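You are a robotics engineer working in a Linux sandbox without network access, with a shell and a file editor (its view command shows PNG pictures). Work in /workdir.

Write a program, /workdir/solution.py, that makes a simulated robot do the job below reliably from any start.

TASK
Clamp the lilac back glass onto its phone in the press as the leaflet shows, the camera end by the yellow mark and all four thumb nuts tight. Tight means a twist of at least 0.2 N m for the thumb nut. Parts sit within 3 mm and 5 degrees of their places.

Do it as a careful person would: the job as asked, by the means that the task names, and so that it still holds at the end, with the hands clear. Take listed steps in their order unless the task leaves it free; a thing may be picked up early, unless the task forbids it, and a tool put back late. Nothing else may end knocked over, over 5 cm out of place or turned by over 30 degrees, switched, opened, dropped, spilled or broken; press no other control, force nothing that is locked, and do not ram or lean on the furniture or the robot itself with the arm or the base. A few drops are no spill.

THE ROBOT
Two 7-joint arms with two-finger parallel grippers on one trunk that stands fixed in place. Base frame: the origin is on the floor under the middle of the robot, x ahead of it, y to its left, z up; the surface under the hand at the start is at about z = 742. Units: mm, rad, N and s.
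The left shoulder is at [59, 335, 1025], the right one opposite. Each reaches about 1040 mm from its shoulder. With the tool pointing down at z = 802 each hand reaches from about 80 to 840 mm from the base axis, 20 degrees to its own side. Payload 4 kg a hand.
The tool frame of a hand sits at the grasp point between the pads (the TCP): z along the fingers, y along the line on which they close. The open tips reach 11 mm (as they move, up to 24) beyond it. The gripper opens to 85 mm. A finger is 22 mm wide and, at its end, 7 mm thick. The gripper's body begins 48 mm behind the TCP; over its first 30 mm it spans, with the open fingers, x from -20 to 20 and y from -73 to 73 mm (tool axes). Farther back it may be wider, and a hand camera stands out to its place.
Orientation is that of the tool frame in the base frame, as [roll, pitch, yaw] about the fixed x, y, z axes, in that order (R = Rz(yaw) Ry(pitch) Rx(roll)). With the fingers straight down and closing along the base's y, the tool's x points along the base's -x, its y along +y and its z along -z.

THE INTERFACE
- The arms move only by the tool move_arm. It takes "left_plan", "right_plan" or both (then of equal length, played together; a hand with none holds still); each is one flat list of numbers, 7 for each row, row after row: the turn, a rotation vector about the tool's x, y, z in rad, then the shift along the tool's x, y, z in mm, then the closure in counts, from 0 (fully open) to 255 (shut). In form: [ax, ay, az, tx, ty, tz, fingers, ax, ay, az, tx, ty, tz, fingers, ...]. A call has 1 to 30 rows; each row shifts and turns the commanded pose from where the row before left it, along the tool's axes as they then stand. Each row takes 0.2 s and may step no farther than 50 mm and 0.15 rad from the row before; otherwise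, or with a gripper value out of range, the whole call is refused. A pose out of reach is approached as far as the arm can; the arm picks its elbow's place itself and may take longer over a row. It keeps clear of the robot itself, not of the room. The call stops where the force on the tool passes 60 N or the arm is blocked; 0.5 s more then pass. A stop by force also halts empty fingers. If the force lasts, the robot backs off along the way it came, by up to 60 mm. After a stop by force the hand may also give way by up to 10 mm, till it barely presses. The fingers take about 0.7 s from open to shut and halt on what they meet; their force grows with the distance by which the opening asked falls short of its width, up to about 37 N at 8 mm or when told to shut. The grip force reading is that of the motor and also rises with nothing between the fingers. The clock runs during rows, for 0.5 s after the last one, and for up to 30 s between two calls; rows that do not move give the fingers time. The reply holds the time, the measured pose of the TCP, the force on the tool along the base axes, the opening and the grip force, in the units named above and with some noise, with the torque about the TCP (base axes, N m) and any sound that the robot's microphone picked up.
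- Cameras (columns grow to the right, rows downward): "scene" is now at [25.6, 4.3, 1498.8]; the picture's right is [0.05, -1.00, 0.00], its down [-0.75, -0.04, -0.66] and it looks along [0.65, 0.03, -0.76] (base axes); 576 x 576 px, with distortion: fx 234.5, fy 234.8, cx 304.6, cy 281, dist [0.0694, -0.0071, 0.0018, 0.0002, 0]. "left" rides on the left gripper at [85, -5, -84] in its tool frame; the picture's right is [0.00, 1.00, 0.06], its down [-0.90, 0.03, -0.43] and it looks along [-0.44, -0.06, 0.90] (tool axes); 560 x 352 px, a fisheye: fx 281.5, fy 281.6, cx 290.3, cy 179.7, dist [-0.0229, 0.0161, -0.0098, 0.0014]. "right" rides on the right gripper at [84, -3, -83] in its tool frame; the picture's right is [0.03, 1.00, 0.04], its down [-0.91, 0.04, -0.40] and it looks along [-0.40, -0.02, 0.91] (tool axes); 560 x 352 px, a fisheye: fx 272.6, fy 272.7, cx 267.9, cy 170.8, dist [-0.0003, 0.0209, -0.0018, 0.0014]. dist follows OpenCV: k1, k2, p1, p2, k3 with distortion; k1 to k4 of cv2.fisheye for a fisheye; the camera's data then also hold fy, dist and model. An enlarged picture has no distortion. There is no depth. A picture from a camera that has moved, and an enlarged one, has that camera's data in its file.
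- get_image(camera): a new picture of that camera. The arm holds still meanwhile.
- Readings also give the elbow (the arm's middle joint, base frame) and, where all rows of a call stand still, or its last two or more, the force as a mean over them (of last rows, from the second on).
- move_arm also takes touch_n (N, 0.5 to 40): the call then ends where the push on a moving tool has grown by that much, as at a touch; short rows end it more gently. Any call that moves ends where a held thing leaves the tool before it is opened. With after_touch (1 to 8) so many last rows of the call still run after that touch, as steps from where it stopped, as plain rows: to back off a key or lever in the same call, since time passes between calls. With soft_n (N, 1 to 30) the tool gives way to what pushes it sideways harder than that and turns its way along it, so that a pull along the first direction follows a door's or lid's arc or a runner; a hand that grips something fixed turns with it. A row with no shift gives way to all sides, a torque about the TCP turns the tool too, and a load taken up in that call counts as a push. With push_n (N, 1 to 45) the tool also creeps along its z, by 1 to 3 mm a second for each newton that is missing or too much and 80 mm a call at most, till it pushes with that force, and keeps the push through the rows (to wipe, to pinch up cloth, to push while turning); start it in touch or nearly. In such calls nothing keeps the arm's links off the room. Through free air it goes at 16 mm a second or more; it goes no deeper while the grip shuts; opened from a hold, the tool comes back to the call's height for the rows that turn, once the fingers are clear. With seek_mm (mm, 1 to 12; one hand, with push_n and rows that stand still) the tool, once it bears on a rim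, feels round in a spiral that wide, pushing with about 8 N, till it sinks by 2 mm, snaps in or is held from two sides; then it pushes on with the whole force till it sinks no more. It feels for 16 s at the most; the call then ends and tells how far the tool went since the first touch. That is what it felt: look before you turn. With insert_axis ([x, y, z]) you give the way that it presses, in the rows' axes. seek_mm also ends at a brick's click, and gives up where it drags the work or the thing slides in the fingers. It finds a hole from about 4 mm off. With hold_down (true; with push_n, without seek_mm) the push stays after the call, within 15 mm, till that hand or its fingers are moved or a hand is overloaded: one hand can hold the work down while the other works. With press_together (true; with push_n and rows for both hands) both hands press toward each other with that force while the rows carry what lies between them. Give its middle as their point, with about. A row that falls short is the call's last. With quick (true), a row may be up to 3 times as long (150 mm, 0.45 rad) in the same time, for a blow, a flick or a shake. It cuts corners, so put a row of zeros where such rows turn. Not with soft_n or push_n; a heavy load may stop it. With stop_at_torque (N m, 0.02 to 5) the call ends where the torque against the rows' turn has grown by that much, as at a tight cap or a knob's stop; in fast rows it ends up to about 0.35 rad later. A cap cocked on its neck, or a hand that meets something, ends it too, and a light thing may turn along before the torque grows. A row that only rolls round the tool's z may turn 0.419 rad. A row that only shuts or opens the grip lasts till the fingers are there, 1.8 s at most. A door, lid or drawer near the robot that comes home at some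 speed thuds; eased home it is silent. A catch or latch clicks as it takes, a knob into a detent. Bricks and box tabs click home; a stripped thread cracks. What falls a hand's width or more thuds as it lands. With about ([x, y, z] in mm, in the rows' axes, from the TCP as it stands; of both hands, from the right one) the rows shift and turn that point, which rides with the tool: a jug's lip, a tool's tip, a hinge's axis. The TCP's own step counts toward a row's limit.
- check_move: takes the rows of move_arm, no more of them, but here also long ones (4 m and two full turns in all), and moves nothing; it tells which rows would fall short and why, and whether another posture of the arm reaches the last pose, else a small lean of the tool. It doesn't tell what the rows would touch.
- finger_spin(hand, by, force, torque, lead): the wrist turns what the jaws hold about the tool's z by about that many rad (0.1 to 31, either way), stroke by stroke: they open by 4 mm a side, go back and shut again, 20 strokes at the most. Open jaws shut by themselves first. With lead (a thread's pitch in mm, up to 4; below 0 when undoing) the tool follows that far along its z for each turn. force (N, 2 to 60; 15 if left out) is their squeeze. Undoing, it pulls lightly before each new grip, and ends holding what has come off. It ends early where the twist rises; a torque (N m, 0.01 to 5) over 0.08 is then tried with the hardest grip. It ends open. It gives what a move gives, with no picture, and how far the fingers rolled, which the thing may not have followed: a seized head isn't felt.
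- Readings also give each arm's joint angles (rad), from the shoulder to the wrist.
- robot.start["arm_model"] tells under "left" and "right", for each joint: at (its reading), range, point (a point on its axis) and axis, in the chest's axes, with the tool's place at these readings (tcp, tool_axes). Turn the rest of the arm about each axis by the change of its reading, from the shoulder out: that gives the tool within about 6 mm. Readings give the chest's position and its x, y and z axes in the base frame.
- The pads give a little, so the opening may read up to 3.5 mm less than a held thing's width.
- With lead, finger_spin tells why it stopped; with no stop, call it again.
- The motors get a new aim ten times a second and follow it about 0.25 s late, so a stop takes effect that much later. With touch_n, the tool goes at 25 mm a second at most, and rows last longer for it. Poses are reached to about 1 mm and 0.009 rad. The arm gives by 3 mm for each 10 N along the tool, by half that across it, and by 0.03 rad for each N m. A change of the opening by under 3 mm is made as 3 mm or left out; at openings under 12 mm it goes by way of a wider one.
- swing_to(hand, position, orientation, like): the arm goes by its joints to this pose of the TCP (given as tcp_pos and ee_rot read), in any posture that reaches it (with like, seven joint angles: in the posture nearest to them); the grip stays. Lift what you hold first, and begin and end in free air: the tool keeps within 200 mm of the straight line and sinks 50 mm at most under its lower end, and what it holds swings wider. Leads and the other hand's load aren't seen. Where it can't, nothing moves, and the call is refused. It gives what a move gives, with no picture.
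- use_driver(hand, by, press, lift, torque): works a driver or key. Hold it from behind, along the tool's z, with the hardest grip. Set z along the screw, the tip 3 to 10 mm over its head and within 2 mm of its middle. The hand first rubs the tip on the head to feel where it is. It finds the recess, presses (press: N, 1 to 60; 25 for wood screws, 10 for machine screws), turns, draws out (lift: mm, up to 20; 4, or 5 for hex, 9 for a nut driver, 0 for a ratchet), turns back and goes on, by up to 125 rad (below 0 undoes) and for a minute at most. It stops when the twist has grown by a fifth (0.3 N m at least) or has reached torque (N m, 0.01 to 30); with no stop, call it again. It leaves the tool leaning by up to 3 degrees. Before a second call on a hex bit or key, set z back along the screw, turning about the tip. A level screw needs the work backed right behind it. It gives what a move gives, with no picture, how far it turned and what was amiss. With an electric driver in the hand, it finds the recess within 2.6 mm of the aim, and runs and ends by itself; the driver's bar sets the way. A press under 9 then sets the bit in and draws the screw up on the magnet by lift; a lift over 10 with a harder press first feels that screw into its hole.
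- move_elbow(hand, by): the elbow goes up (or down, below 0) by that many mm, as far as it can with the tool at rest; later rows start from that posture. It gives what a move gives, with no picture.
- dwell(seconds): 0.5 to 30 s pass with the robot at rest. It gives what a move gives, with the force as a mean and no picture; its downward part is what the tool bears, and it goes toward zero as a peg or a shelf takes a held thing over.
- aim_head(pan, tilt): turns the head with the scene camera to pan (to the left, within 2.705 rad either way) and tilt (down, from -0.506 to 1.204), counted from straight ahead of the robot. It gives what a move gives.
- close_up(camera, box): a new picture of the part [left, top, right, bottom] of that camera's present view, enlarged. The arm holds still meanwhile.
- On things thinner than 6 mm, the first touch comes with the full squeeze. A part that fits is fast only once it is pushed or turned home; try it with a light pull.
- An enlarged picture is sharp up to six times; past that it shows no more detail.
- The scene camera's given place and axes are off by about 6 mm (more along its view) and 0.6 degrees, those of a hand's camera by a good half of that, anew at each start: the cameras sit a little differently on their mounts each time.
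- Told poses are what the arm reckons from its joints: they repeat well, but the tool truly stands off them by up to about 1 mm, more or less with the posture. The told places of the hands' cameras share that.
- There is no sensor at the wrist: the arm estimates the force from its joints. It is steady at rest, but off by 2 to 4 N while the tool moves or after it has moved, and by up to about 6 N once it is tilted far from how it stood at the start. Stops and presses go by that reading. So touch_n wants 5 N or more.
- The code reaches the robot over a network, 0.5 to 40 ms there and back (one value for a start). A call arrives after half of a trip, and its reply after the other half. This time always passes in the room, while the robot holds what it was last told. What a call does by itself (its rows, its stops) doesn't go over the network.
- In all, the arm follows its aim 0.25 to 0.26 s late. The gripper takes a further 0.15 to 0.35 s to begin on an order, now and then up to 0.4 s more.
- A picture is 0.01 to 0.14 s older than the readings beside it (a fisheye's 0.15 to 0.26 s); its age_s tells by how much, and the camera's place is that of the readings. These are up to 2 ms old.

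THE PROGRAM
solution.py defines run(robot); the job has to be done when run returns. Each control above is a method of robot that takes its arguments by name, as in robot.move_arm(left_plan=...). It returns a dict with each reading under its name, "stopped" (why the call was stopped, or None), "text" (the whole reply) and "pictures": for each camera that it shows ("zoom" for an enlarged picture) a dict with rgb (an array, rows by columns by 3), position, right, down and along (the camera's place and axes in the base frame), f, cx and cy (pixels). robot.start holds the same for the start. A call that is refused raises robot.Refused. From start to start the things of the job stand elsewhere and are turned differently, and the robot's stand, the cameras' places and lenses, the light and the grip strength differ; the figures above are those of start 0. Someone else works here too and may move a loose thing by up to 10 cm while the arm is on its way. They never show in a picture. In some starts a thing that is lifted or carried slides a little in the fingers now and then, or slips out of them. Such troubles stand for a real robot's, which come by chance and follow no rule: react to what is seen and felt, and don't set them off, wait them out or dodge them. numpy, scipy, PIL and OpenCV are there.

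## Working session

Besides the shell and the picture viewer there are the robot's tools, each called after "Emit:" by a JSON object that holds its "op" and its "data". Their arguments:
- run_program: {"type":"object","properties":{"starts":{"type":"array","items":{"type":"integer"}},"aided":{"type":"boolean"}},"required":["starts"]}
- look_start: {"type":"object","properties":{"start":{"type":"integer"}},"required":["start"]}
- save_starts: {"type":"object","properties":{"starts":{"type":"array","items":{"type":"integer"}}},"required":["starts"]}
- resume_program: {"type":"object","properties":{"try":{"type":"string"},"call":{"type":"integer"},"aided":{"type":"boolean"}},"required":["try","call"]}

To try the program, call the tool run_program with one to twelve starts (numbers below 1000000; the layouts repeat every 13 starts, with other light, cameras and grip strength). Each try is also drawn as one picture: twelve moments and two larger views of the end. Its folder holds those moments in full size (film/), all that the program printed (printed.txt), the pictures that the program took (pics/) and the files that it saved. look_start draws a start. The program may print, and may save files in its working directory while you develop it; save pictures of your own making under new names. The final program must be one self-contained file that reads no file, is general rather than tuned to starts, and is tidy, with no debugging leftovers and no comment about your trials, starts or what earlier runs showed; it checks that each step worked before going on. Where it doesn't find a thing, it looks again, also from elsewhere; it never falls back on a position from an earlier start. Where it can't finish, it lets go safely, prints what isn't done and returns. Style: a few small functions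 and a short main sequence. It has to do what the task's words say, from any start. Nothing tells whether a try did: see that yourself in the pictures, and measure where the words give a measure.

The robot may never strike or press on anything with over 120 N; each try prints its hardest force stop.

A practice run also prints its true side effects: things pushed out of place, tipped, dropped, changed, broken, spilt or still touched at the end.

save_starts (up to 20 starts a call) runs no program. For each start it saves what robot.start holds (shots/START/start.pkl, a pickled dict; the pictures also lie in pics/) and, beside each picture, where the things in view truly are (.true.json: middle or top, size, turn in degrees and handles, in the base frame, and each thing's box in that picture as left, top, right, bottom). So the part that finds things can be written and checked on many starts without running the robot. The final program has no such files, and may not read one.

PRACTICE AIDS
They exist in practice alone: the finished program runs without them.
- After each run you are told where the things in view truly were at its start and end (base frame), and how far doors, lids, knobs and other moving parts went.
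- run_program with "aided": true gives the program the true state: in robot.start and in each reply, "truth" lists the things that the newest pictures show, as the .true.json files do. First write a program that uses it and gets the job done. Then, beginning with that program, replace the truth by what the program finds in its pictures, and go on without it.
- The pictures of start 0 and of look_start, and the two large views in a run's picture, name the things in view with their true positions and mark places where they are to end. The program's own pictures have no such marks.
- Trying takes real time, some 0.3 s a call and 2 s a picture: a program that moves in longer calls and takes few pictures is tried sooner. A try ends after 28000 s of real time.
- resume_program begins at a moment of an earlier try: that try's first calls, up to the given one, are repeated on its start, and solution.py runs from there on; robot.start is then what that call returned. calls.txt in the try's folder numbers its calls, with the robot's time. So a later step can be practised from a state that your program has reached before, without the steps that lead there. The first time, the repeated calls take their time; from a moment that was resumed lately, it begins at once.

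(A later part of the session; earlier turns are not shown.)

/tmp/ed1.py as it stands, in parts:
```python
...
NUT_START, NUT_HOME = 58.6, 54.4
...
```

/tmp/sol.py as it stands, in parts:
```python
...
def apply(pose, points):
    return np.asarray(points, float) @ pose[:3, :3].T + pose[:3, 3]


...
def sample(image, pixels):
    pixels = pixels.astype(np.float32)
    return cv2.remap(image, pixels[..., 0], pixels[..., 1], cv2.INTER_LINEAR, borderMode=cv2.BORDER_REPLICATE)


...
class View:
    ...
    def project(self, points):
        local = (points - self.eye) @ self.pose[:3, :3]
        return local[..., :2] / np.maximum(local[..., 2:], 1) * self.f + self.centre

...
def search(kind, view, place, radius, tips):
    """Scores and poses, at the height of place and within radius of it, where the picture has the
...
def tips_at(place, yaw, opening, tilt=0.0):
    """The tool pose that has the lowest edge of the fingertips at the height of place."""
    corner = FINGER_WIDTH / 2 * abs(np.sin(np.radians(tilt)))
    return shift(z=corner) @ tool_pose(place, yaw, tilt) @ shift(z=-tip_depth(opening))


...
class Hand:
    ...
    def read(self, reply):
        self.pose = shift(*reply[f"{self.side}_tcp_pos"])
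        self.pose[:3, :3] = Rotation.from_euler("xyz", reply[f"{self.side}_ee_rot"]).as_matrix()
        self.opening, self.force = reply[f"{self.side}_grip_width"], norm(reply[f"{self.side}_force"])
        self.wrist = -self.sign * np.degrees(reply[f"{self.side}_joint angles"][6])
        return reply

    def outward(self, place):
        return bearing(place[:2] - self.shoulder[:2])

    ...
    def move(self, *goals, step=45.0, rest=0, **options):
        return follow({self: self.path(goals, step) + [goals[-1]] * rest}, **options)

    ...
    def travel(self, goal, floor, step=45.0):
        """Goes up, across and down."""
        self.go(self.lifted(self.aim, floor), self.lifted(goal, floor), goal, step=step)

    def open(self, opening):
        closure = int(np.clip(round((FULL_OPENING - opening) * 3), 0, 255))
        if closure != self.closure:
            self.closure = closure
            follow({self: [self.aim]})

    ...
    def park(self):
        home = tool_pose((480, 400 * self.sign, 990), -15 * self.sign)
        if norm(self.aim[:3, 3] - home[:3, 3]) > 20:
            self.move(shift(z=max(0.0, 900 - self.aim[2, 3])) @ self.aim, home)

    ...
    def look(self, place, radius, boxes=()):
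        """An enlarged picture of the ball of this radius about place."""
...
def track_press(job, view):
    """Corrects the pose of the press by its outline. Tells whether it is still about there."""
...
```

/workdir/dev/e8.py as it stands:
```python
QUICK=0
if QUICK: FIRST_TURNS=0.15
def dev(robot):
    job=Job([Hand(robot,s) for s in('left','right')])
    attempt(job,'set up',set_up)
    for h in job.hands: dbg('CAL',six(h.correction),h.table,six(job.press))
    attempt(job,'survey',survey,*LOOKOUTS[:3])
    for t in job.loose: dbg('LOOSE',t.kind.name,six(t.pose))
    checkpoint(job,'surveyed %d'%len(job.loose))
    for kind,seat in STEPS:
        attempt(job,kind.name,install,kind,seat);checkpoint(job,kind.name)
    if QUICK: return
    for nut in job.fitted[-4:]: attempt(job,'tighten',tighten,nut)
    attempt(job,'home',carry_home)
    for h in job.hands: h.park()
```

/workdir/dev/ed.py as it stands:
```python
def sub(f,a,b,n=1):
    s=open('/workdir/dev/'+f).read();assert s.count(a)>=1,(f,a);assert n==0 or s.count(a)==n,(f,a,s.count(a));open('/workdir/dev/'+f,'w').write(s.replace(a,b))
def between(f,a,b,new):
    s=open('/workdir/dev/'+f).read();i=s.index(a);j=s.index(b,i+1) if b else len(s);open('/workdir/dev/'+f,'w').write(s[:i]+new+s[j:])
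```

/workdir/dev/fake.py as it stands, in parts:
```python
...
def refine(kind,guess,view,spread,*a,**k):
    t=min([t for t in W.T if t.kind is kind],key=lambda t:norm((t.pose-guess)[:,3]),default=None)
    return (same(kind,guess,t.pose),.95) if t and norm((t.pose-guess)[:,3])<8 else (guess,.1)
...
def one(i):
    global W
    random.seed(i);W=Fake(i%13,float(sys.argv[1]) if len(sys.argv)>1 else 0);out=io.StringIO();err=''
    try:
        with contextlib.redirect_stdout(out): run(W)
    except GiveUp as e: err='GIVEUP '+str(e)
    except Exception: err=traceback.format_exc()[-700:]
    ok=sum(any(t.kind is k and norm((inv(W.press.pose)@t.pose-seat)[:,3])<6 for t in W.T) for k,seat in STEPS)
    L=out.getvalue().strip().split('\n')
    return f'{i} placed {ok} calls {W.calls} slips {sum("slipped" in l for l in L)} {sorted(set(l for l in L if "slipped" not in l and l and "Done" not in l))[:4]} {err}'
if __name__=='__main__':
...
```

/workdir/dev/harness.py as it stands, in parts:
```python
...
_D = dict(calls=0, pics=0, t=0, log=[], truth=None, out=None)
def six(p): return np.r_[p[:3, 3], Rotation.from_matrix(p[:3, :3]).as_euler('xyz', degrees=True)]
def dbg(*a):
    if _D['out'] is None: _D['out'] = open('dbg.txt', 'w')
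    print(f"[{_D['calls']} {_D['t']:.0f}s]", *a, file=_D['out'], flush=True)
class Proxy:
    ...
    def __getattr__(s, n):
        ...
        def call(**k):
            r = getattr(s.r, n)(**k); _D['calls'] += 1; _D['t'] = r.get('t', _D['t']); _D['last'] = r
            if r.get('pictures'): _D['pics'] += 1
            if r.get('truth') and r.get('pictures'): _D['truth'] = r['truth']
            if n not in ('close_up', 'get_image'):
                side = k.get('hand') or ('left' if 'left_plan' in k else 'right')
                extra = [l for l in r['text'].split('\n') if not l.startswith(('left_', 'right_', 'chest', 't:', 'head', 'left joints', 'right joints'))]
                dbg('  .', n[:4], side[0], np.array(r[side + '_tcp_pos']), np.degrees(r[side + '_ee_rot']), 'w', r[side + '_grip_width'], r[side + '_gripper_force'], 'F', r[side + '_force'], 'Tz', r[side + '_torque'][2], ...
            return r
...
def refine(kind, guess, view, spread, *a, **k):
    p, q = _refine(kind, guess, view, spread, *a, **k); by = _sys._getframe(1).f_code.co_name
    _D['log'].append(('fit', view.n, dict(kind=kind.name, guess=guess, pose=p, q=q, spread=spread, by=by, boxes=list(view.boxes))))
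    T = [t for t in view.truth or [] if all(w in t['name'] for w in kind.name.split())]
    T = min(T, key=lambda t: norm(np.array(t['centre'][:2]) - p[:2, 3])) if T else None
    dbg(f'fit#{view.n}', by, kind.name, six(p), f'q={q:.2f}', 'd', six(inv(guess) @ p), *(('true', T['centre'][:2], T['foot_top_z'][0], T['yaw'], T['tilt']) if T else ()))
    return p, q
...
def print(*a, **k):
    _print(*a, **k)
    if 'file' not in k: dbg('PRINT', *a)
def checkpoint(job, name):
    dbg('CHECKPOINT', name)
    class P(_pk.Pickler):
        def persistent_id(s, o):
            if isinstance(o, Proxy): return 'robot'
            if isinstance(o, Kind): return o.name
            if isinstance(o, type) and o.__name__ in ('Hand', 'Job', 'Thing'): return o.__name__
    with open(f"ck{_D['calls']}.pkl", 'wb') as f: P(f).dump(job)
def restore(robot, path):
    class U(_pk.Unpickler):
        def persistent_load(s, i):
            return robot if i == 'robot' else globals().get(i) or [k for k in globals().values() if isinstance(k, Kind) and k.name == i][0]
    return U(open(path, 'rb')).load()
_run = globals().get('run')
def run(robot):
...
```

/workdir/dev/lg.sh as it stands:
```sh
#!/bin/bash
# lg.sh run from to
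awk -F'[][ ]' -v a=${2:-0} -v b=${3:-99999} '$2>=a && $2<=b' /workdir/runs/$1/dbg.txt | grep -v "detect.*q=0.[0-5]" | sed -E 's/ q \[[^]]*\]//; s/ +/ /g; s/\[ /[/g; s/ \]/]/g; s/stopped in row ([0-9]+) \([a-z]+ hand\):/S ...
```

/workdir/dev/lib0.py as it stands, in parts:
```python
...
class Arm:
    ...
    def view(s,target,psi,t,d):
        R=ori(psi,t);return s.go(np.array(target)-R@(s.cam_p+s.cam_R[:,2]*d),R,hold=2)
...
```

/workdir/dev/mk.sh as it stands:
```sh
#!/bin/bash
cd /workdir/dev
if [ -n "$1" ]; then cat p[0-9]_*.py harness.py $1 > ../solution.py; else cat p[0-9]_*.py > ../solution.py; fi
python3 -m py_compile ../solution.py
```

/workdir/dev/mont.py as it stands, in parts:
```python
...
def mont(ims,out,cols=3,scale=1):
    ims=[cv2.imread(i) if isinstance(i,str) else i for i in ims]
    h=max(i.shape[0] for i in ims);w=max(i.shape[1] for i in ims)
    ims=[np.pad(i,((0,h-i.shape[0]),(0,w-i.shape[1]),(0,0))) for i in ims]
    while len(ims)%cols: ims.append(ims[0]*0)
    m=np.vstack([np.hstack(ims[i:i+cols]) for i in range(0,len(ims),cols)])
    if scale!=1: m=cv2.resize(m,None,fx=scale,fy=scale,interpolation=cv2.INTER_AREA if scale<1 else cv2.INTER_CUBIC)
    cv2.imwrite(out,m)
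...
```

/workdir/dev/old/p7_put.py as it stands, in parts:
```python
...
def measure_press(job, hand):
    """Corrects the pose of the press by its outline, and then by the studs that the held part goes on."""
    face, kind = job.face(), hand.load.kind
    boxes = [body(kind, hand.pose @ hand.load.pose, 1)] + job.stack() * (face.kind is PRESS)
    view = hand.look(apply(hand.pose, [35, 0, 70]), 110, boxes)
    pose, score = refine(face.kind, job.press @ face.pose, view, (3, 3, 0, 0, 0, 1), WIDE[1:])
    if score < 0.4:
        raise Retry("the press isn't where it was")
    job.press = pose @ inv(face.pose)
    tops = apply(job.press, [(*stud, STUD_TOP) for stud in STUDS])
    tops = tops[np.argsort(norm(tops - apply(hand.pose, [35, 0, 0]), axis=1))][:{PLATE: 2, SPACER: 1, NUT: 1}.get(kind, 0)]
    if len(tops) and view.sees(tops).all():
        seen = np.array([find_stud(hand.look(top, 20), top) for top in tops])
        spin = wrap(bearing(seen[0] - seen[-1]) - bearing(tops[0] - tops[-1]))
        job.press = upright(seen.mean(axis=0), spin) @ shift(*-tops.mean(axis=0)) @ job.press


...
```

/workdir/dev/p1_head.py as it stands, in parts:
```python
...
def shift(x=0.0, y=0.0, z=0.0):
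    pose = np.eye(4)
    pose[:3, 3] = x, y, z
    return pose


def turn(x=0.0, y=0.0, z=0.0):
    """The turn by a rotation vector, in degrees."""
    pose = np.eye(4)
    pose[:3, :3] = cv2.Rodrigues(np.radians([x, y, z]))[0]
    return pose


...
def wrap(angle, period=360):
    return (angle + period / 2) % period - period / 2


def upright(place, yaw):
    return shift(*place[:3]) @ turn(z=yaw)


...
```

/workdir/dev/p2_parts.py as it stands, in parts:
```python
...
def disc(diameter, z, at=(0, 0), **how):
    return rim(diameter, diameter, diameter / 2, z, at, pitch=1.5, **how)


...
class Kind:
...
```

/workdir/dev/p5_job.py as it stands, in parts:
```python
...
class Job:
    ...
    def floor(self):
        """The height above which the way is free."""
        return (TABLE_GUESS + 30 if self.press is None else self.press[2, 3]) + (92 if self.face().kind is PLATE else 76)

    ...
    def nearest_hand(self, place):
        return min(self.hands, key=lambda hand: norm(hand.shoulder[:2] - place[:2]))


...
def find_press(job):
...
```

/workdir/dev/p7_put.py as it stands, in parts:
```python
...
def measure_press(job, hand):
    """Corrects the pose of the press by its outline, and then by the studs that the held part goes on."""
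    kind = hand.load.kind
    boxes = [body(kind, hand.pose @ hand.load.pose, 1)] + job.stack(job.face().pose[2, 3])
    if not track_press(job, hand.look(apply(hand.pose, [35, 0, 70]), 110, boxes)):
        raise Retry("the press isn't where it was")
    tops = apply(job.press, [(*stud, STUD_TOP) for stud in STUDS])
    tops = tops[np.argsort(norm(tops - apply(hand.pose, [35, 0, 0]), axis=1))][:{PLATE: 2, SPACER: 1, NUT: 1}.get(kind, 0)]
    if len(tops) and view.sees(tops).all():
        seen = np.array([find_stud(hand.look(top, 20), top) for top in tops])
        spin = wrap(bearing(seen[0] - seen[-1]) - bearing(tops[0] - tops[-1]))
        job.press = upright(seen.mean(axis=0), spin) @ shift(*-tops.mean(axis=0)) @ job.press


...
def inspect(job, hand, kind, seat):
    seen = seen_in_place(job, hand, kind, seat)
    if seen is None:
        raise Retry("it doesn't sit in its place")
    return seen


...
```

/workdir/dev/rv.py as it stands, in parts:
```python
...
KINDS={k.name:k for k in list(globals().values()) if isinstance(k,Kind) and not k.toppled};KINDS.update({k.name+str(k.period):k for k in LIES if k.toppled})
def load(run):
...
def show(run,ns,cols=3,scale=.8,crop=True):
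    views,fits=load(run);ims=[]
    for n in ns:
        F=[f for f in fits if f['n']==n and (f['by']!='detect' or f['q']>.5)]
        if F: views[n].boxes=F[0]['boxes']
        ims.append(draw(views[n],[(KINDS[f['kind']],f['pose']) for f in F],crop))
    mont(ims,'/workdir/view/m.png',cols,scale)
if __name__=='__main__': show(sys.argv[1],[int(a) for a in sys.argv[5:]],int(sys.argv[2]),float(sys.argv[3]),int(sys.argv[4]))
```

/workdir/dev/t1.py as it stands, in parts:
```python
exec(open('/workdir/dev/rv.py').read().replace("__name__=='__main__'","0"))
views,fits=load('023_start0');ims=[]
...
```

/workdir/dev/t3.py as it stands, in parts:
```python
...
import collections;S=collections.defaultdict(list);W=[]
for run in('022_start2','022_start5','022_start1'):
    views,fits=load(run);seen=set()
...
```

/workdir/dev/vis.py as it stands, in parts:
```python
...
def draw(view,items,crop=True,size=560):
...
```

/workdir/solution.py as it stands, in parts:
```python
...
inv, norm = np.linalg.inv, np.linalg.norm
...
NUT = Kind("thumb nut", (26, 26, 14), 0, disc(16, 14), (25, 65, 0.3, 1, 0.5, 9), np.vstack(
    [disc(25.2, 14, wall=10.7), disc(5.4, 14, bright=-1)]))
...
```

```bash
cd /workdir/dev && python3 - <<'E'
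from ed import *
sub('p7_put.py','''    if not track_press(job, hand.look(apply(hand.pose, [35, 0, 70]), 110, boxes)):''','''    view = hand.look(apply(hand.pose, [35, 0, 70]), 110, boxes)
    if not track_press(job, view):''')
f='fake.py'
sub(f,"except Exception: err=traceback.format_exc()[-700:]","except Exception as e: err=' '.join(f'{x.name}:{x.lineno}' for x in traceback.extract_tb(e.__traceback__)[-4:])+' '+repr(e)[:90]")
between(f,"    return f'{i} placed",None,'''    M=sorted(set(l[:70] for l in L if "slipped" not in l and l and "Done" not in l))
    return f'{i}:{W.calls}/{sum("slipped" in l for l in L)}'+(f' placed {ok} {M[:4]} {err}\\n' if M or err or ok<15 else ' ')
if __name__=='__main__':
    from multiprocessing import Pool
    for r in Pool(2).imap(one,range(int(sys.argv[2]) if len(sys.argv)>2 else 13)): print(r,end='')
''')
E
python3 -m pyflakes /tmp/sol.py 2>&1 | head -3; time python3 fake.py 0.0 13;  time python3 fake.py 0.015 26
```

```text
python3.13: No module named pyflakes
0:347/0 1:346/0 2:362/0 3:349/0 4:364/0 5:362/0 6:347/0 7:352/0 8:350/0 9:345/0 10:359/0 11:344/0 12:356/0 0:452/5 1:560/10 2:466/5 3:445/4 4:441/4 5:441/5 6:449/5 7:424/4 8:377/2 9:603/12 10:389/3 11:424/4 12:455/6 13:580/10 14:429/3 15:463/6 16:440/7 17:461/6 18:444/4 19:419/5 20:540/9 21:437/5 22:451/5 23:386/2 24:462/4 25:382/2 
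real	0m23.794s
user	0m43.417s
sys	0m0.405s

real	0m54.598s
user	1m45.270s
sys	0m0.845s
```

```bash
cd /workdir/dev && python3 - <<'E'
from ed import *
f='harness.py'
sub(f,"dict(kind=kind.name, guess","dict(kind=kname(kind), guess")
sub(f,"dbg(f'fit#{view.n}', by, kind.name,","(q > .55 or by != 'candidates') and dbg(f'fit#{view.n}', by, kname(kind),")
sub(f,"def dbg(*a):","def kname(k): return k.name + str(k.period) * k.toppled\ndef dbg(*a):")
sub(f,"if isinstance(o, Kind): return o.name","if isinstance(o, Kind): return kname(o)")
sub(f,"isinstance(k, Kind) and k.name == i]","isinstance(k, Kind) and kname(k) == i]")
sub(f,"('Hand', 'Job', 'Thing')","('Hand', 'Job', 'Thing', 'Load')")
sub(f,"r = getattr(s.r, n)(**k); _D['calls'] += 1;","r = _D['hook'](s.r, n, k) if _D.get('hook') else getattr(s.r, n)(**k); _D['calls'] += 1;")
sub(f,"_run = globals().get('run')",'''def traced(name):
    fn = globals()[name]
    def w(job, *a):
        _D['job'] = job; t = _tm.process_time()
        dbg('>>', name, *[f'{kname(x.kind)} {six(x.pose)}' if isinstance(x, Thing) else x.name if isinstance(x, Kind) else x for x in a if isinstance(x, (Thing, str, Kind))])
        r = fn(job, *a)
        if name == 'attempt': checkpoint(job, a[0])
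        if name == 'hunt':
            dbg('HUNTED', f'{_tm.process_time() - t:.0f}s', *[f'{kname(x.kind)} {six(x.pose)}' for x in job.loose if x.kind.name == a[0].name])
            dbg('HTRUE', *[(x['centre'][:2], x['foot_top_z'][0], x['yaw'], x['tilt']) for x in _D['truth'] or [] if all(w in x['name'].split() for w in a[0].name.split())])
        return r
    globals()[name] = w
for _n in 'attempt hunt confirm slide drag_to_edge set_down lower_in haul find_press'.split(): traced(_n)
_run = globals().get('run')''')
E
cat > e12.py <<'E'
def nuts(job,tag):
    T=job.robot.get_image(camera=job.busy.side)['truth'];b=[t for t in T if 'base' in t['name']][0]
    dbg('NUTS',tag,b['centre'],b['yaw'],b['tilt'],[(int(wrap(t['yaw']-b['yaw'])),t['foot_top_z'][0]-b['foot_top_z'][0]) for t in T if 'nut' in t['name']])
_ppb=put_press_back
def put_press_back(job):
    find_press(job);nuts(job,'before');_ppb(job);nuts(job,'after')
def dev(robot):
    _run(robot);job=_D['job']
    if len(job.fitted)<15: return
    nut=min(job.fitted[-4:],key=lambda n:(job.press@n.pose)[0,3]);h=job.nearest_hand((job.press@nut.pose)[:,3])
    p=np.r_[inspect(job,h,NUT,shift(z=2)@nut.pose)[:2,3],h.table+2+NUT_HOME+3]
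    h.open(37);h.travel(tips_at(p,h.outward(p),26),job.floor(),step=20);h.open(0);dbg('RAMP')
    for d in [2]*4+[-3]*6+[-8]*6+[4]*18: h.move(h.aim@turn(z=d),rest=2)
    h.open(40);h.park()
E
./mk.sh e12.py
```

```text
(no output)
```

Emit:
{"op": "run_program", "data": {"starts": [19,20,21,25], "aided": true}}

```text
start 19: the program ran to its end; ended at 2104 s after 867 calls; force stops 0; side effects: none; picture: runs/025_start19/film.png
truly, at the start (base frame, mm): press base middle [691.0, 90.0, 778.0], turned -90.0 degrees; plain silicone pad middle [865.0, 142.0, 750.0], turned -93.0 degrees; freshly glued phone middle [617.0, 359.0, 766.0], turned 82.0 degrees; lilac back glass middle [730.0, 340.0, 762.0], turned -99.0 degrees; windowed silicone pad middle [830.0, 331.0, 764.0], turned 74.0 degrees; pressure plate middle [845.0, -46.0, 769.0], turned -83.0 degrees; end stop middle [664.0, -66.0, 755.0], turned -90.0 degrees; end stop middle [754.0, 212.0, 755.0], turned -88.0 degrees; nylon spacer middle [618.0, -119.0, 752.0], turned -100.0 degrees; nylon spacer middle [666.0, 229.0, 752.0], turned -60.0 degrees; nylon spacer middle [713.0, -113.0, 752.0], turned -82.0 degrees; nylon spacer middle [672.0, -193.0, 752.0], turned -101.0 degrees; thumb nut middle [736.0, -190.0, 754.0], turned -115.0 degrees; thumb nut middle [750.0, -119.0, 754.0], turned -120.0 degrees; thumb nut middle [631.0, -176.0, 754.0], turned -106.0 degrees; thumb nut middle [731.0, -54.0, 754.0], turned -85.0 degrees
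truly, at the end (base frame, mm): press base middle [497.0, 70.0, 776.0], turned -91.0 degrees; plain silicone pad middle [498.0, 69.0, 763.0], turned -91.0 degrees; freshly glued phone middle [498.0, 69.0, 770.0], turned -91.0 degrees; lilac back glass middle [498.0, 71.0, 775.0], turned -91.0 degrees; windowed silicone pad middle [498.0, 70.0, 778.0], turned -91.0 degrees; pressure plate middle [496.0, 70.0, 803.0], turned -91.0 degrees; end stop middle [497.0, -2.0, 769.0], turned -91.0 degrees; end stop middle [498.0, 143.0, 769.0], turned -91.0 degrees; nylon spacer middle [537.0, -10.0, 796.0], turned 121.0 degrees; nylon spacer middle [456.0, 150.0, 795.0], turned -142.0 degrees; nylon spacer middle [454.0, -9.0, 794.0], turned -17.0 degrees; nylon spacer middle [540.0, 150.0, 797.0], turned 155.0 degrees; thumb nut middle [456.0, 151.0, 807.0], turned -63.0 degrees; thumb nut middle [538.0, -10.0, 808.0], turned -10.0 degrees; thumb nut middle [454.0, -237.0, 752.0], turned 104.0 degrees; thumb nut middle [540.0, 150.0, 809.0], turned 35.0 degrees
fitting the phone: it slipped out of the fingers
fitting the pressure plate: it isn't between the fingers
fitting the pressure plate: it slipped out of the fingers
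fitting the thumb nut: it slipped out of the fingers
fitting the thumb nut: it slipped out of the fingers
fitting the thumb nut: it isn't between the fingers
fitting the thumb nut: it slipped out of the fingers
fitting the thumb nut: it can't be taken as it lies
fitting the thumb nut: it can't be taken as it lies
fitting the thumb nut: it isn't between the fingers
fitting the thumb nut: it isn't between the fingers
fitting the thumb nut: it can't be taken as it lies
fitting the thumb nut: it can't be taken as it lies
Stopped, as fitting the thumb nut failed again and again. Not done: fitting the thumb nut, running the nut down, tightening the nuts, putting the press back.
real 3046

start 20: the program ran to its end; ended at 3135 s after 828 calls; force stops 0; side effects: none; picture: runs/025_start20/film.png
truly, at the start (base frame, mm): press base middle [709.0, 35.0, 773.0], turned -96.0 degrees; plain silicone pad middle [858.0, 58.0, 745.0], turned -123.0 degrees; freshly glued phone middle [659.0, 252.0, 762.0], turned 142.0 degrees; lilac back glass middle [785.0, 263.0, 757.0], turned 100.0 degrees; windowed silicone pad middle [883.0, 271.0, 759.0], turned -95.0 degrees; pressure plate middle [830.0, -178.0, 765.0], turned -86.0 degrees; end stop middle [687.0, 160.0, 751.0], turned -98.0 degrees; end stop middle [757.0, 159.0, 751.0], turned -98.0 degrees; nylon spacer middle [616.0, -194.0, 748.0], turned -98.0 degrees; nylon spacer middle [752.0, -164.0, 748.0], turned -50.0 degrees; nylon spacer middle [731.0, -216.0, 748.0], turned -117.0 degrees; nylon spacer middle [613.0, -250.0, 748.0], turned -118.0 degrees; thumb nut middle [646.0, -145.0, 750.0], turned -70.0 degrees; thumb nut middle [672.0, -204.0, 750.0], turned -99.0 degrees;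 thumb nut middle [712.0, -101.0, 750.0], turned -96.0 degrees; thumb nut middle [751.0, -287.0, 750.0], turned -74.0 degrees
truly, at the end (base frame, mm): press base middle [498.0, 38.0, 771.0], turned -96.0 degrees; plain silicone pad middle [497.0, 38.0, 758.0], turned 84.0 degrees; freshly glued phone middle [497.0, 38.0, 766.0], turned -96.0 degrees; lilac back glass middle [498.0, 39.0, 769.0], turned -97.0 degrees; windowed silicone pad middle [497.0, 37.0, 772.0], turned -97.0 degrees; pressure plate middle [497.0, 38.0, 796.0], turned -97.0 degrees; end stop middle [506.0, 110.0, 765.0], turned -96.0 degrees; end stop middle [489.0, -33.0, 765.0], turned -97.0 degrees; nylon spacer middle [464.0, 122.0, 789.0], turned -67.0 degrees; nylon spacer middle [530.0, -46.0, 789.0], turned -41.0 degrees; nylon spacer middle [548.0, 112.0, 789.0], turned -85.0 degrees; nylon spacer middle [447.0, -37.0, 789.0], turned -97.0 degrees; thumb nut middle [531.0, -46.0, 801.0], turned -38.0 degrees; thumb nut middle [464.0, 122.0, 801.0], turned -76.0 degrees; thumb nut middle [447.0, -37.0, 801.0], turned -77.0 degrees; thumb nut middle [548.0, 113.0, 801.0], turned -100.0 degrees
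Stopped, as the nuts don't come tight. Not done: tightening the nuts, putting the press back.
real 6313

start 21: the program ran to its end; ended at 3178 s after 833 calls; force stops 0; side effects: none; picture: runs/025_start21/film.png
truly, at the start (base frame, mm): press base middle [677.0, -2.0, 764.0], turned -81.0 degrees; plain silicone pad middle [827.0, 29.0, 737.0], turned -83.0 degrees; freshly glued phone middle [672.0, 302.0, 753.0], turned 73.0 degrees; lilac back glass middle [777.0, 260.0, 749.0], turned -97.0 degrees; windowed silicone pad middle [867.0, 230.0, 751.0], turned -95.0 degrees; pressure plate middle [837.0, -205.0, 756.0], turned -103.0 degrees; end stop middle [646.0, -201.0, 742.0], turned -72.0 degrees; end stop middle [708.0, 145.0, 742.0], turned -91.0 degrees; nylon spacer middle [721.0, -161.0, 739.0], turned -103.0 degrees; nylon spacer middle [598.0, -168.0, 739.0], turned -115.0 degrees; nylon spacer middle [732.0, -271.0, 739.0], turned -97.0 degrees; nylon spacer middle [728.0, -211.0, 739.0], turned -61.0 degrees; thumb nut middle [654.0, -280.0, 741.0], turned -78.0 degrees; thumb nut middle [664.0, -152.0, 741.0], turned -77.0 degrees; thumb nut middle [652.0, 177.0, 741.0], turned -101.0 degrees; thumb nut middle [702.0, -240.0, 741.0], turned -94.0 degrees
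truly, at the end (base frame, mm): press base middle [497.0, -5.0, 762.0], turned -83.0 degrees; plain silicone pad middle [496.0, -6.0, 750.0], turned -83.0 degrees; freshly glued phone middle [497.0, -5.0, 757.0], turned -83.0 degrees; lilac back glass middle [497.0, -5.0, 760.0], turned -84.0 degrees; windowed silicone pad middle [497.0, -5.0, 763.0], turned -83.0 degrees; pressure plate middle [496.0, -5.0, 788.0], turned -83.0 degrees; end stop middle [506.0, -77.0, 756.0], turned -83.0 degrees; end stop middle [488.0, 66.0, 756.0], turned -83.0 degrees; nylon spacer middle [445.0, 70.0, 781.0], turned -70.0 degrees; nylon spacer middle [548.0, -79.0, 781.0], turned -105.0 degrees; nylon spacer middle [529.0, 80.0, 780.0], turned -27.0 degrees; nylon spacer middle [464.0, -90.0, 781.0], turned -84.0 degrees; thumb nut middle [528.0, 80.0, 792.0], turned -153.0 degrees; thumb nut middle [549.0, -79.0, 793.0], turned -59.0 degrees; thumb nut middle [445.0, 69.0, 793.0], turned -104.0 degrees; thumb nut middle [465.0, -90.0, 793.0], turned -105.0 degrees
fitting the thumb nut: it slipped out of the fingers
Stopped, as the nuts don't come tight. Not done: tightening the nuts, putting the press back.
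real 6217

start 25: the program ran to its end; ended at 2927 s after 816 calls; force stops 0; side effects: none; picture: runs/025_start25/film.png
truly, at the start (base frame, mm): press base middle [692.0, -21.0, 768.0], turned -118.0 degrees; plain silicone pad middle [831.0, -39.0, 741.0], turned -106.0 degrees; freshly glued phone middle [669.0, 223.0, 757.0], turned 72.0 degrees; lilac back glass middle [767.0, 211.0, 753.0], turned 82.0 degrees; windowed silicone pad middle [870.0, 198.0, 755.0], turned 73.0 degrees; pressure plate middle [826.0, -243.0, 760.0], turned -90.0 degrees; end stop middle [668.0, -198.0, 746.0], turned 106.0 degrees; end stop middle [711.0, -289.0, 746.0], turned -66.0 degrees; nylon spacer middle [748.0, -185.0, 743.0], turned -84.0 degrees; nylon spacer middle [697.0, -257.0, 743.0], turned -102.0 degrees; nylon spacer middle [667.0, 117.0, 743.0], turned -99.0 degrees; nylon spacer middle [596.0, -265.0, 743.0], turned -112.0 degrees; thumb nut middle [615.0, -143.0, 745.0], turned -69.0 degrees; thumb nut middle [645.0, -312.0, 745.0], turned -75.0 degrees; thumb nut middle [749.0, 120.0, 745.0], turned -96.0 degrees; thumb nut middle [629.0, -239.0, 745.0], turned -99.0 degrees
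truly, at the end (base frame, mm): press base middle [500.0, -9.0, 766.0], turned -117.0 degrees; plain silicone pad middle [500.0, -9.0, 754.0], turned -117.0 degrees; freshly glued phone middle [500.0, -10.0, 761.0], turned -117.0 degrees; lilac back glass middle [501.0, -9.0, 764.0], turned -117.0 degrees; windowed silicone pad middle [500.0, -9.0, 767.0], turned -117.0 degrees; pressure plate middle [501.0, -9.0, 792.0], turned -117.0 degrees; end stop middle [533.0, 56.0, 760.0], turned 63.0 degrees; end stop middle [468.0, -73.0, 760.0], turned -117.0 degrees; nylon spacer middle [498.0, 81.0, 785.0], turned -58.0 degrees; nylon spacer middle [574.0, 44.0, 785.0], turned -67.0 degrees; nylon spacer middle [502.0, -99.0, 785.0], turned -131.0 degrees; nylon spacer middle [427.0, -61.0, 785.0], turned -112.0 degrees; thumb nut middle [502.0, -99.0, 797.0], turned -44.0 degrees; thumb nut middle [499.0, 82.0, 797.0], turned -48.0 degrees; thumb nut middle [427.0, -61.0, 797.0], turned -76.0 degrees; thumb nut middle [574.0, 44.0, 797.0], turned -150.0 degrees
Stopped, as the nuts don't come tight. Not done: tightening the nuts, putting the press back.
real 5802
```

```bash
cd /workdir/dev; cat > spins.py <<'E'
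import sys,re
for run in sys.argv[1:]:
    L=[l for l in open(f'/workdir/runs/{run}/dbg.txt') if '. fing' in l];o=[]
    for l in L:
        m=re.search(r"rolled: (\S+) strokes: (\d+)(.*)",l);w=m[3];o.append(f"{float(m[1]):.1f}/{m[2]}"+('T' if 'asked' in w else 's'+re.search(r'([\d.]+) N m',w)[1][1:] if 'N m' in w else w))
    print(run,' '.join(o[:8]),'||',' | '.join(' '.join(o[i:i+4]) for i in range(8,len(o),4)))
E
python3 spins.py 025_start20 025_start21 025_start25; python3 - <<'E'
import pickle,numpy as np
for run in('025_start20','025_start25'):
    log=pickle.load(open(f'/workdir/runs/{run}/log.pkl','rb'))
    V=[e for e in log if e[0]=='view'][-44:];o=[]
    for e in V:
        T=[t for t in e[2]['truth'] if 'nut' in t['name']];t=min(T,key=lambda t:np.linalg.norm(np.array(t['centre'][:2])-e[2]['tool'][:2,3]));o.append(int(t['yaw']))
    print(np.reshape(o,(-1,4)).T)
E
grep -h " w 2[56]\.[0-9] [1-9][0-9]" ../runs/025_start2[015]/dbg.txt | awk '{for(i=1;i<NF;i++) if($i=="w") printf "%s ", $(i+2)}' | awk '{for(i=1;i<NF;i+=12) printf "%s ", $i}'
```

```text
025_start20 16.2/6 8.9/4 16.1/6 9.1/4 16.1/6 9.1/4 16.2/6 8.9/4 || 2.5/2 2.5/2 2.5/2 2.5/2 | 2.5/2 2.5/2 2.5/2 1.8/3s.31 | 2.5/2 2.5/2 2.5/2 2.5/2 | 2.5/2 2.5/2 2.5/2 2.5/2 | 2.5/2 2.5/2 2.5/2 2.5/3 | 2.5/2 2.5/2 2.5/2 2.5/3 | 9.4/4 9.4/4 7.8/9 1.7/2 | 9.2/7 9.4/4 9.4/4 3.7/6s.50 | 8.0/7 1.4/2 9.4/4 9.4/6 | 7.4/8 2.0/4 9.4/6 9.4/4 | 9.4/4 9.4/4 7.6/5s.54 9.4/4 | 9.4/4 9.4/5 9.4/6
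025_start21 16.2/6 8.9/4 15.9/6 9.2/4 16.1/6 9.1/4 16.2/6 8.9/4 || 2.5/2 2.5/2 2.5/2 2.5/2 | 2.5/2 2.5/2 2.5/2 2.5/2 | 2.5/2 2.5/2 1.8/4s.50 2.5/2 | 2.5/2 2.5/2 2.5/3 2.5/3 | 2.5/2 2.5/2 2.5/3 2.5/3 | 2.5/2 2.5/2 2.5/2 2.5/2 | 9.4/4 5.5/5s.55 9.4/6 9.4/8 | 9.4/6 4.4/5s.56 9.4/4 5.0/5T | 9.4/4 5.5/5s.56 5.9/11T 9.4/5 | 9.4/6 5.5/5s.54 9.4/4 9.4/6 | 9.4/4 5.5/5s.54 9.4/6 2.4/4T
025_start25 16.1/6 9.1/4 16.1/6 9.1/4 15.9/6 9.2/4 16.2/6 8.9/4 || 2.5/2 2.5/2 2.5/2 2.5/2 | 2.5/2 2.5/2 2.5/2 1.8/3s.26 | 2.5/2 2.5/2 2.5/3 2.5/2 | 2.5/2 2.5/2 2.5/2 2.5/2 | 2.5/2 2.5/2 2.5/2 2.5/2 | 2.5/2 2.5/2 2.5/2 2.5/2 | 8.1/5s.43 8.0/7 1.4/2 9.4/4 | 9.4/6 5.0/4s.45 4.6/4s.44 9.4/4 | 8.7/5s.56 8.1/5s.43 4.6/4s.46 9.4/6 | 5.1/4s.56 9.4/4 5.2/4s.43 4.4/6s.58 | 7.2/5s.50 9.4/4 4.6/4s.44 3.5/4s.42 | 4.1/4s.46
[[ -40  176   33  -33  -38  -38  -38  -38  -38  -38  -38]
 [ -24 -169   47  -85  -86  -86  -87  -90  -92  -96  -98]
 [ -71  145  -38  -59  -63  -64  -65  -69  -72  -74  -76]
 [ 152    9  -76  -76  -76  -76  -76  -76  -76  -76  -79]]
[[ -44  171   28  -45  -45  -45  -45  -45  -44  -44  -44]
 [ -67  150    6 -138 -138 -139 -140 -142 -144 -147 -149]
 [ -71  145  -39  -63  -64  -65  -66  -69  -72  -73  -75]
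 [-174   42  -48  -48  -48  -48  -47  -48  -47  -48  -76]]
26.9 29.4 26.4 31.7 31.6 32.5 35.8 35.5 39.4 39.6 39.4 39.2 23.7 21.4 25.5 25.5 25.9 
```

```bash
cd /workdir/dev && sed -i 's/"detect.\*q=0.\[0-5\]"/"candidates.*q=0.[0-5]"/' lg.sh; ./lg.sh 025_start19 150 9999 150 | grep "PRINT\|>> conf\|>> set_d\|>> sli\|HUNTED\|HTRUE" | grep -v "confirm spacer" | sed 's/thumb //g; s/fitting the //; s/pressure //' | head -75 | cut -c1-130
```

```text
[151 344s] >> confirm plain pad [730.3 144.6 746.7 0. 0. 86.]
[170 382s] >> confirm phone [616.5 358.9 761.5 0. 0. -98.1]
[178 396s] PRINT phone: it slipped out of the fingers
[190 424s] HUNTED 51s phone [615.5 358.5 760.9 -0.3 -0.1 -99.1]
[190 424s] HTRUE ([616.0,359.0],761.0,81.0,0)
[190 424s] >> confirm phone [615.5 358.5 760.9 -0.3 -0.1 -99.1]
[212 484s] >> confirm back glass [729.1 339. 762.2 0. 0. 80.2]
[233 510s] >> slide windowed pad [829.3 329.2 762.7 0. 0. -106.7]
[233 510s] >> confirm windowed pad [829.3 329.2 762.7 0. 0. -106.7]
[247 531s] >> confirm windowed pad [755. 344.2 762.4 0. 0. -106.9]
[270 569s] >> confirm plate [843.7 -45. 746.7 0. 0. 97.]
[279 585s] PRINT plate: it isn't between the fingers
[294 615s] HUNTED 62s plate [820.7 13. 748.1 -0.1 0.3 96.2]
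[294 615s] HTRUE ([822.0,13.0],747.0,-84.0,0)
[294 615s] >> confirm plate [820.7 13. 748.1 -0.1 0.3 96.2]
[303 663s] PRINT plate: it slipped out of the fingers
[314 680s] HUNTED 62s plate [731.7 38.3 754.6 0.1 4.5 94.8] pressure plate [614.8 54.1 767.8 -63.7 -17.4 83.9]
[314 680s] HTRUE ([733.0,42.0],747.0,-85.0,4)
[314 680s] >> confirm plate [614.8 54.1 767.8 -63.7 -17.4 83.9]
[322 732s] >> confirm plate [731.2 38.1 750.1 0. 0. 94.8]
[326 741s] >> confirm plate [731.5 38.9 750.4 0. 0. 95.2]
[434 875s] >> confirm nut [628.2 -176.6 747.5 0. 0. 0.]
[443 888s] PRINT nut: it slipped out of the fingers
[461 918s] HUNTED 24s nut [746.7 -118.4 747.6 0. 0. 0.] nut [736. -188.2 747.2 0. 0. 0.] nut0 [549.4 -176.3 754.7 -0.6 -0.3 0.]
[461 918s] HTRUE ([736.0,-190.0],747.0,-115.0,0) ([750.0,-119.0],747.0,-120.0,0) ([631.0,-176.0],747.0,-106.0,0) ([731.0,-54.0],74
[461 918s] >> confirm nut [736. -188.2 747.2 0. 0. 0.]
[489 1095s] >> confirm nut [746.7 -118.4 747.6 0. 0. 0.]
[522 1278s] >> confirm nut0 [549.4 -176.3 754.7 -0.6 -0.3 0.]
[530 1291s] PRINT nut: it slipped out of the fingers
[546 1317s] HUNTED 22s nut [729.2 -53.1 747.9 0. 0. 0.] nut [548.4 -181.1 728. 3.3 22.3 -135.4]
[546 1317s] HTRUE ([736.0,-190.0],747.0,-115.0,0) ([750.0,-119.0],747.0,-120.0,0) ([631.0,-176.0],747.0,-106.0,0) ([731.0,-54.0],7
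[546 1317s] >> confirm nut [729.2 -53.1 747.9 0. 0. 0.]
[575 1448s] >> confirm nut [548.4 -181.1 728. 3.3 22.3 -135.4]
[578 1453s] >> confirm nut0 [548.7 -185.1 750.7 1.8 0.1 0.]
[582 1462s] >> confirm nut [555.1 -180.8 747.2 0. 0. 0.]
[586 1471s] >> confirm nut0 [549.1 -182.1 747.2 0. 0. 0.]
[593 1485s] PRINT nut: it isn't between the fingers
[606 1508s] HUNTED 22s nut [547.3 -182.8 728. 8.8 20.9 -136.2]
[606 1508s] HTRUE ([456.0,151.0],800.0,-63.0,0) ([538.0,-10.0],801.0,-10.0,0) ([549.0,-182.0],745.0,35.0,180) ([540.0,150.0],802.0
[606 1508s] >> confirm nut [547.3 -182.8 728. 8.8 20.9 -136.2]
[609 1537s] >> confirm nut0 [546.9 -185. 750.5 1.5 0.4 0.]
[612 1544s] >> confirm nut [552.4 -178.8 747.2 0. 0. 0.]
[615 1552s] >> confirm nut0 [547.7 -182.6 747.2 0. 0. 0.]
[620 1564s] >> confirm nut [552.6 -178.1 747.2 0. 0. 0.]
[625 1574s] >> confirm nut0 [547.4 -182.7 747.2 0. 0. 0.]
[629 1584s] >> confirm nut [553. -178.1 747.2 0. 0. 0.]
[633 1593s] >> confirm nut0 [547.5 -182.6 747.2 0. 0. 0.]
[641 1608s] >> set_down
[643 1612s] PRINT nut: it slipped out of the fingers
[657 1636s] HUNTED 22s nut [452.7 -236.8 724.3 10.9 18. -136.8]
[657 1636s] HTRUE ([456.0,151.0],800.0,-63.0,0) ([538.0,-10.0],801.0,-10.0,0) ([549.0,-182.0],745.0,35.0,180) ([540.0,150.0],802.0
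[657 1636s] >> confirm nut [452.7 -236.8 724.3 10.9 18. -136.8]
[659 1660s] >> confirm nut [454.6 -237.2 747.2 -1.5 9.8 0.4]
[661 1663s] >> confirm nut0 [457. -236.9 747.2 0. 0. 0.]
[663 1665s] >> confirm nut [462.2 -235.5 747.2 0. 0. 0.]
[666 1669s] >> confirm nut0 [456.8 -236.6 747.2 0. 0. 0.]
[668 1671s] >> confirm nut [461.9 -235.5 747.2 0. 0. 0.]
[670 1673s] >> confirm nut0 [456.7 -236.9 747.2 0. 0. 0.]
[672 1676s] >> confirm nut [462. -235.2 747.2 0. 0. 0.]
[674 1678s] >> confirm nut0 [456.5 -236.7 747.2 0. 0. 0.]
[676 1680s] >> confirm nut [462.2 -235.6 747.2 0. 0. 0.]
[679 1684s] PRINT nut: it can't be taken as it lies
[693 1705s] HUNTED 21s nut [455.1 -236.6 726.9 6. 22.2 -135.8]
[693 1705s] HTRUE ([456.0,151.0],800.0,-63.0,0) ([538.0,-10.0],801.0,-10.0,0) ([549.0,-182.0],745.0,35.0,180) ([540.0,150.0],802.0
[693 1705s] >> confirm nut [455.1 -236.6 726.9 6. 22.2 -135.8]
[695 1729s] >> confirm nut0 [456.6 -237.5 752.1 1.3 0.1 0.]
[698 1733s] >> confirm nut [462. -235.7 747.2 0. 0. 0.]
[700 1736s] >> confirm nut0 [456.6 -236.7 747.2 0. 0. 0.]
[702 1738s] >> confirm nut [461.9 -235.5 747.2 0. 0. 0.]
[704 1740s] >> confirm nut0 [456.7 -237.1 747.2 0. 0. 0.]
[706 1742s] >> confirm nut [461.6 -235.4 747.2 0. 0. 0.]
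[708 1745s] >> confirm nut0 [456.5 -237. 747.2 0. 0. 0.]
[710 1747s] >> confirm nut [461.9 -235.7 747.2 0. 0. 0.]
[712 1749s] >> confirm nut0 [456.5 -236.8 747.2 0. 0. 0.]
[714 1752s] PRINT nut: it can't be taken as it lies
```

```bash
cd /workdir/dev && ./lg.sh 025_start19 440 444 170 | grep -v fit; ./lg.sh 025_start19 590 593 130 | grep -v fit; cat > t4.py <<'E'
exec(open('/workdir/dev/rv.py').read().replace("__name__=='__main__'","0"))
views,fits=load('025_start19');ims=[];out=[]
for n,v in views.items():
    T=[t for t in v.truth if 'nut' in t['name'] and t['tilt']>20]
    F=[f for f in fits if f['n']==n and 'nut' in f['kind'] and T and norm(f['pose'][:2,3]-T[0]['centre'][:2])<15]
    if not F or not any(f['kind']!='thumb nut' for f in F): continue
    b={k:max([f['q'] for f in F if f['kind']==k],default=0) for k in('thumb nut','thumb nut0')};out.append((n,int(norm(v.eye-T[0]['centre'])),*[round(float(x),2) for x in b.values()]))
    f=max(F,key=lambda f:f['q']);ims.append(draw(v,[(KINDS[f['kind']],f['pose'])]))
print(out[:24])
mont(ims[:8],'/workdir/view/m.png',4,.6)
E
python3 t4.py
```

```text
[440 884s] r [630.5 -176.5 773.6] [-179.9 0. 15.3] w 35.2 0.1 F [2.7,-1.3,1.1] Tz 0.0 t9
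[441 885s] r [630.6 -176.4 773.9] [-179.9 0. 15.3] w 26.9 38.0 F [2.8,-1.6,1.3] Tz -0.02 
[442 886s] r [630.9 -176.5 799.9] [-179.9 -0.1 15.3] w 26.9 37.5 F [2.3,-0.8,-3.9] Tz -0.08 
[442 886s] >> lower_in
[443 888s] r [499.7 -116.7 800.4] [-179.9 0. 26.2] w 16.3 0.0 F [3.8,-1.9,-1.8] Tz -0.09 STOP7 the held thing left the tool; the commanded pose is now the measured one
[444 889s] r [499.7 -116.8 800.3] [-179.8 0. 26.2] w 16.3 0.0 F [3.7,-1.0,-1.1] Tz -0.06 
[590 1481s] r [580.3 -174.2 841.7] [-180. 20.2 14.9] w 35.2 0.0 F [3.7,2.3,-2.1] Tz -0.04 
[591 1482s] r [568. -176.3 803.5] [-180. 20.2 14.9] w 35.2 0.1 F [3.4,1.2,-3.1] Tz -0.1 
[592 1484s] r [558.2 -179.5 774.8] [-180. 20.2 14.9] w 35.2 0.0 F [3.1,2.2,-0.5] Tz -0.07 t9
[593 1485s] r [559.9 -178.7 779.8] [-180. 19.9 14.9] w 17.3 0.0 F [4.4,2.2,5.9] Tz -0.05 
[(154, 289, 0.87, 0.78), (155, 173, 0.65, 0.82), (156, 184, 0.7, 0.68), (157, 190, 0.59, 0.67), (158, 183, 0.69, 0.67), (159, 190, 0.54, 0.72), (160, 184, 0.7, 0.67), (161, 190, 0.53, 0.69), (162, 184, 0.66, 0.66), (214, 289, 0.83, 0.79), (215, 160, 0.72, 0.48), (216, 182, 0.62, 0.76), (217, 184, 0.67, 0.65), (218, 189, 0.62, 0.66), (219, 184, 0.69, 0.66), (220, 189, 0.6, 0.69), (221, 183, 0.7, 0.66), (222, 190, 0.61, 0.69), (223, 183, 0.7, 0.64), (224, 189, 0.55, 0.67), (228, 288, 0.84, 0.78), (229, 163, 0.85, 0.73), (230, 183, 0.56, 0.69), (231, 185, 0.68, 0.65)]
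```

View /workdir/view/m.png

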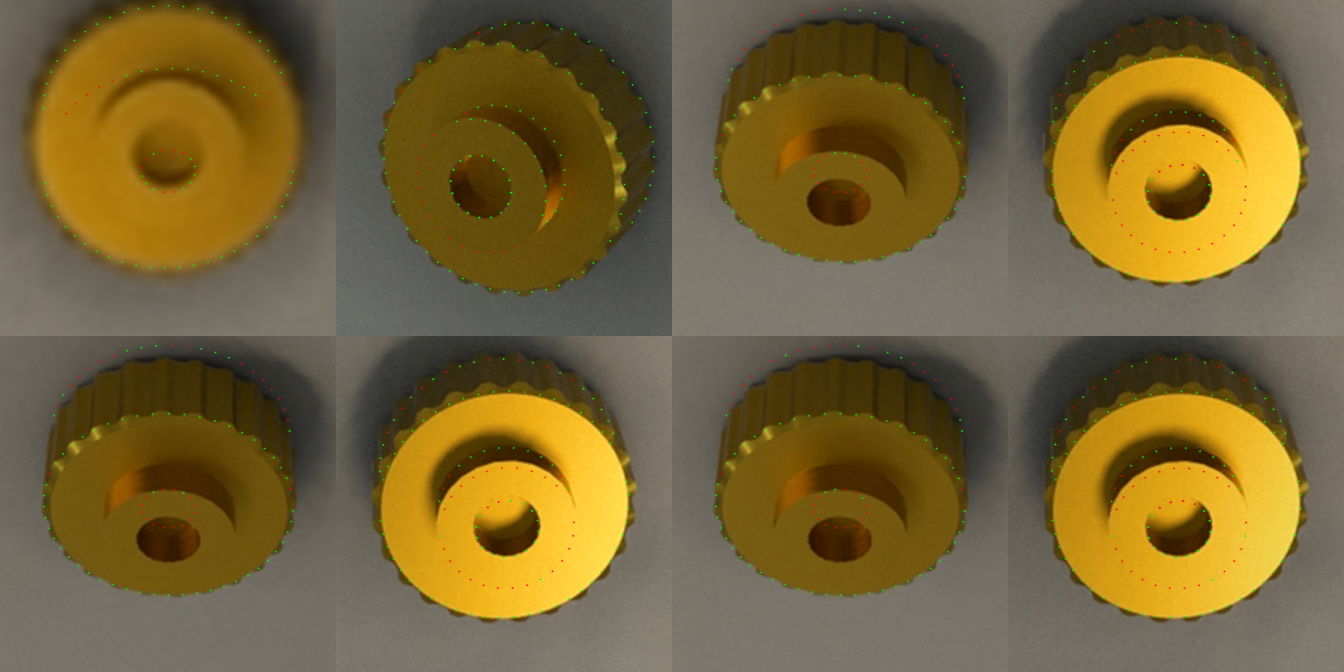

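```bash
cd /workdir/dev && ./lg.sh 025_start19 322 331 150 | grep -v "nut\|spacer" | awk '!/fit/ || c[$3]++<2' | cut -c1-150; cat > t5.py <<'E'
exec(open('/workdir/dev/rv.py').read().replace("__name__=='__main__'","0"))
import collections;S=collections.defaultdict(list);U=[]
for run in('025_start19','025_start20','025_start21','025_start25','022_start2','022_start5','022_start1'):
    views,fits=load(run);best={}
    for f in fits:
        if f['kind'] not in('thumb nut','thumb nut0') or f['q']<.55 or f['by'] not in('detect','candidates'): continue
        v=views[f['n']];T=[t for t in v.truth if 'nut' in t['name'] and norm(f['pose'][:2,3]-t['centre'][:2])<12]
        if T and f['q']>best.get(k:=(f['n'],f['kind'],*T[0]['centre']),({'q':0},))[0]['q']: best[k]=f,v,T[0]
    for f,v,t in best.values():
        near=bool(norm(v.eye-t['centre'])<250)
        if f['kind']=='thumb nut0':
            if near and t['tilt']==180: U.append((v,f['pose'],t))
            continue
        hsv=cv2.cvtColor(sample(v.rgb,v.project(apply(f['pose'],disc(1.5,14)[:,:3]))[None]),cv2.COLOR_RGB2HSV)[0]
        S[t['tilt'],near].append(np.median(hsv,0)[1:]/[1,np.median(v.rgb[::8,::8].max(2))])
for k,v in S.items(): print(k,len(v),'sat',np.percentile(np.array(v)[:,0],[0,5,50,95,100]),'val',np.percentile(np.array(v)[:,1],[0,50,100]))
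for D in(24.4,25.2):
  for h in(5,6,7):
    k=Kind(NUT.name, NUT.size, 0, disc(3, 14), 0, np.vstack([disc(D, 14-h, wall=14-h), disc(13.2, 14, wall=h), disc(6.2, 14), disc(6.2, 14)]), True)
    R=[(*max((refine(k,upright((t['centre'][0]+a,t['centre'][1]+b,t['foot_top_z'][0]),0),v,(8,8,.1,0,0,0),(2.5,1.5,1,.7)) for a,b in((0,0),(-1.5,0),(1.5,0))),key=lambda r:r[1]),t) for v,p,t in U[:30]]
    print(D,h,np.percentile([r[1] for r in R],[0,50,100]))
E
python3 t5.py
```

```text
[322 732s] fit#74 candidates pressure plate [731.2 38.1 750.1 0. 0. 94.8] q=0.75 d [-0.9 1.2 2.9 0. 0. 0.5] true [733.0,42.0] 747.0 -85.0 4
[322 732s] >> confirm pressure plate [731.2 38.1 750.1 0. 0. 94.8]
[323 738s] l [724.1 38.1 865.9] [-179.8 -3.8 4.9] w 85.1 0.0 F [-2.1,1.8,-1.2] Tz -0.02 
[325 741s] l [692.2 41.6 1047.] [-179.9 -15. -23.8] w 85.1 0.1 F [-2.3,2.1,-1.6] Tz 0.06 
[326 741s] fit#76 candidates pressure plate [731.5 38.9 750.4 0. 0. 95.2] q=0.81 d [-1.8 -0.2 3.2 0. 0. 0.9] true [733.0,42.0] 747.0 -85.0 4
[326 741s] >> confirm pressure plate [731.5 38.9 750.4 0. 0. 95.2]
[327 747s] l [724.9 37.7 867.] [-179.9 -4.2 5.3] w 85.1 0.1 F [-0.4,0.6,-2.7] Tz 0.05 
[328 747s] fit#77 candidates pressure plate [731.8 38.7 755. 0.1 4.4 94.7] q=0.92 d [2.2 -0.5 4.7 0.1 4.4 0.4] true [733.0,42.0] 747.0 -85.0 4
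[329 749s] l [724.8 38.1 866.9] [-179.9 -4.2 5.3] w 43.5 0.0 F [-0.6,0.5,-2.3] Tz 0.07 
[330 750s] l [726.8 43.9 831.7] [175.7 -4. 5.2] w 43.5 0.1 F [-1.8,1.7,-0.3] Tz -0.01 
[331 752s] l [728.2 43.8 831.1] [175.7 -4. 5.2] w 43.5 0.0 F [-1.5,1.9,-0.6] Tz -0.02 
(0, False) 83 sat [0.13 0.18 0.31 0.62 0.72] val [0.3  0.54 1.27]
(0, True) 25 sat [0.16 0.17 0.25 0.34 0.36] val [0.43 0.72 0.96]
(180, False) 6 sat [0.94 0.94 0.96 0.97 0.97] val [0.85 1.11 1.34]
(180, True) 25 sat [0.79 0.86 0.88 0.95 0.98] val [0.86 0.98 1.95]
24.4 5 [0.44 0.49 0.52]
24.4 6 [0.38 0.45 0.56]
24.4 7 [0.35 0.46 0.5 ]
25.2 5 [0.58 0.63 0.7 ]
25.2 6 [0.49 0.55 0.64]
25.2 7 [0.42 0.5  0.59]
```

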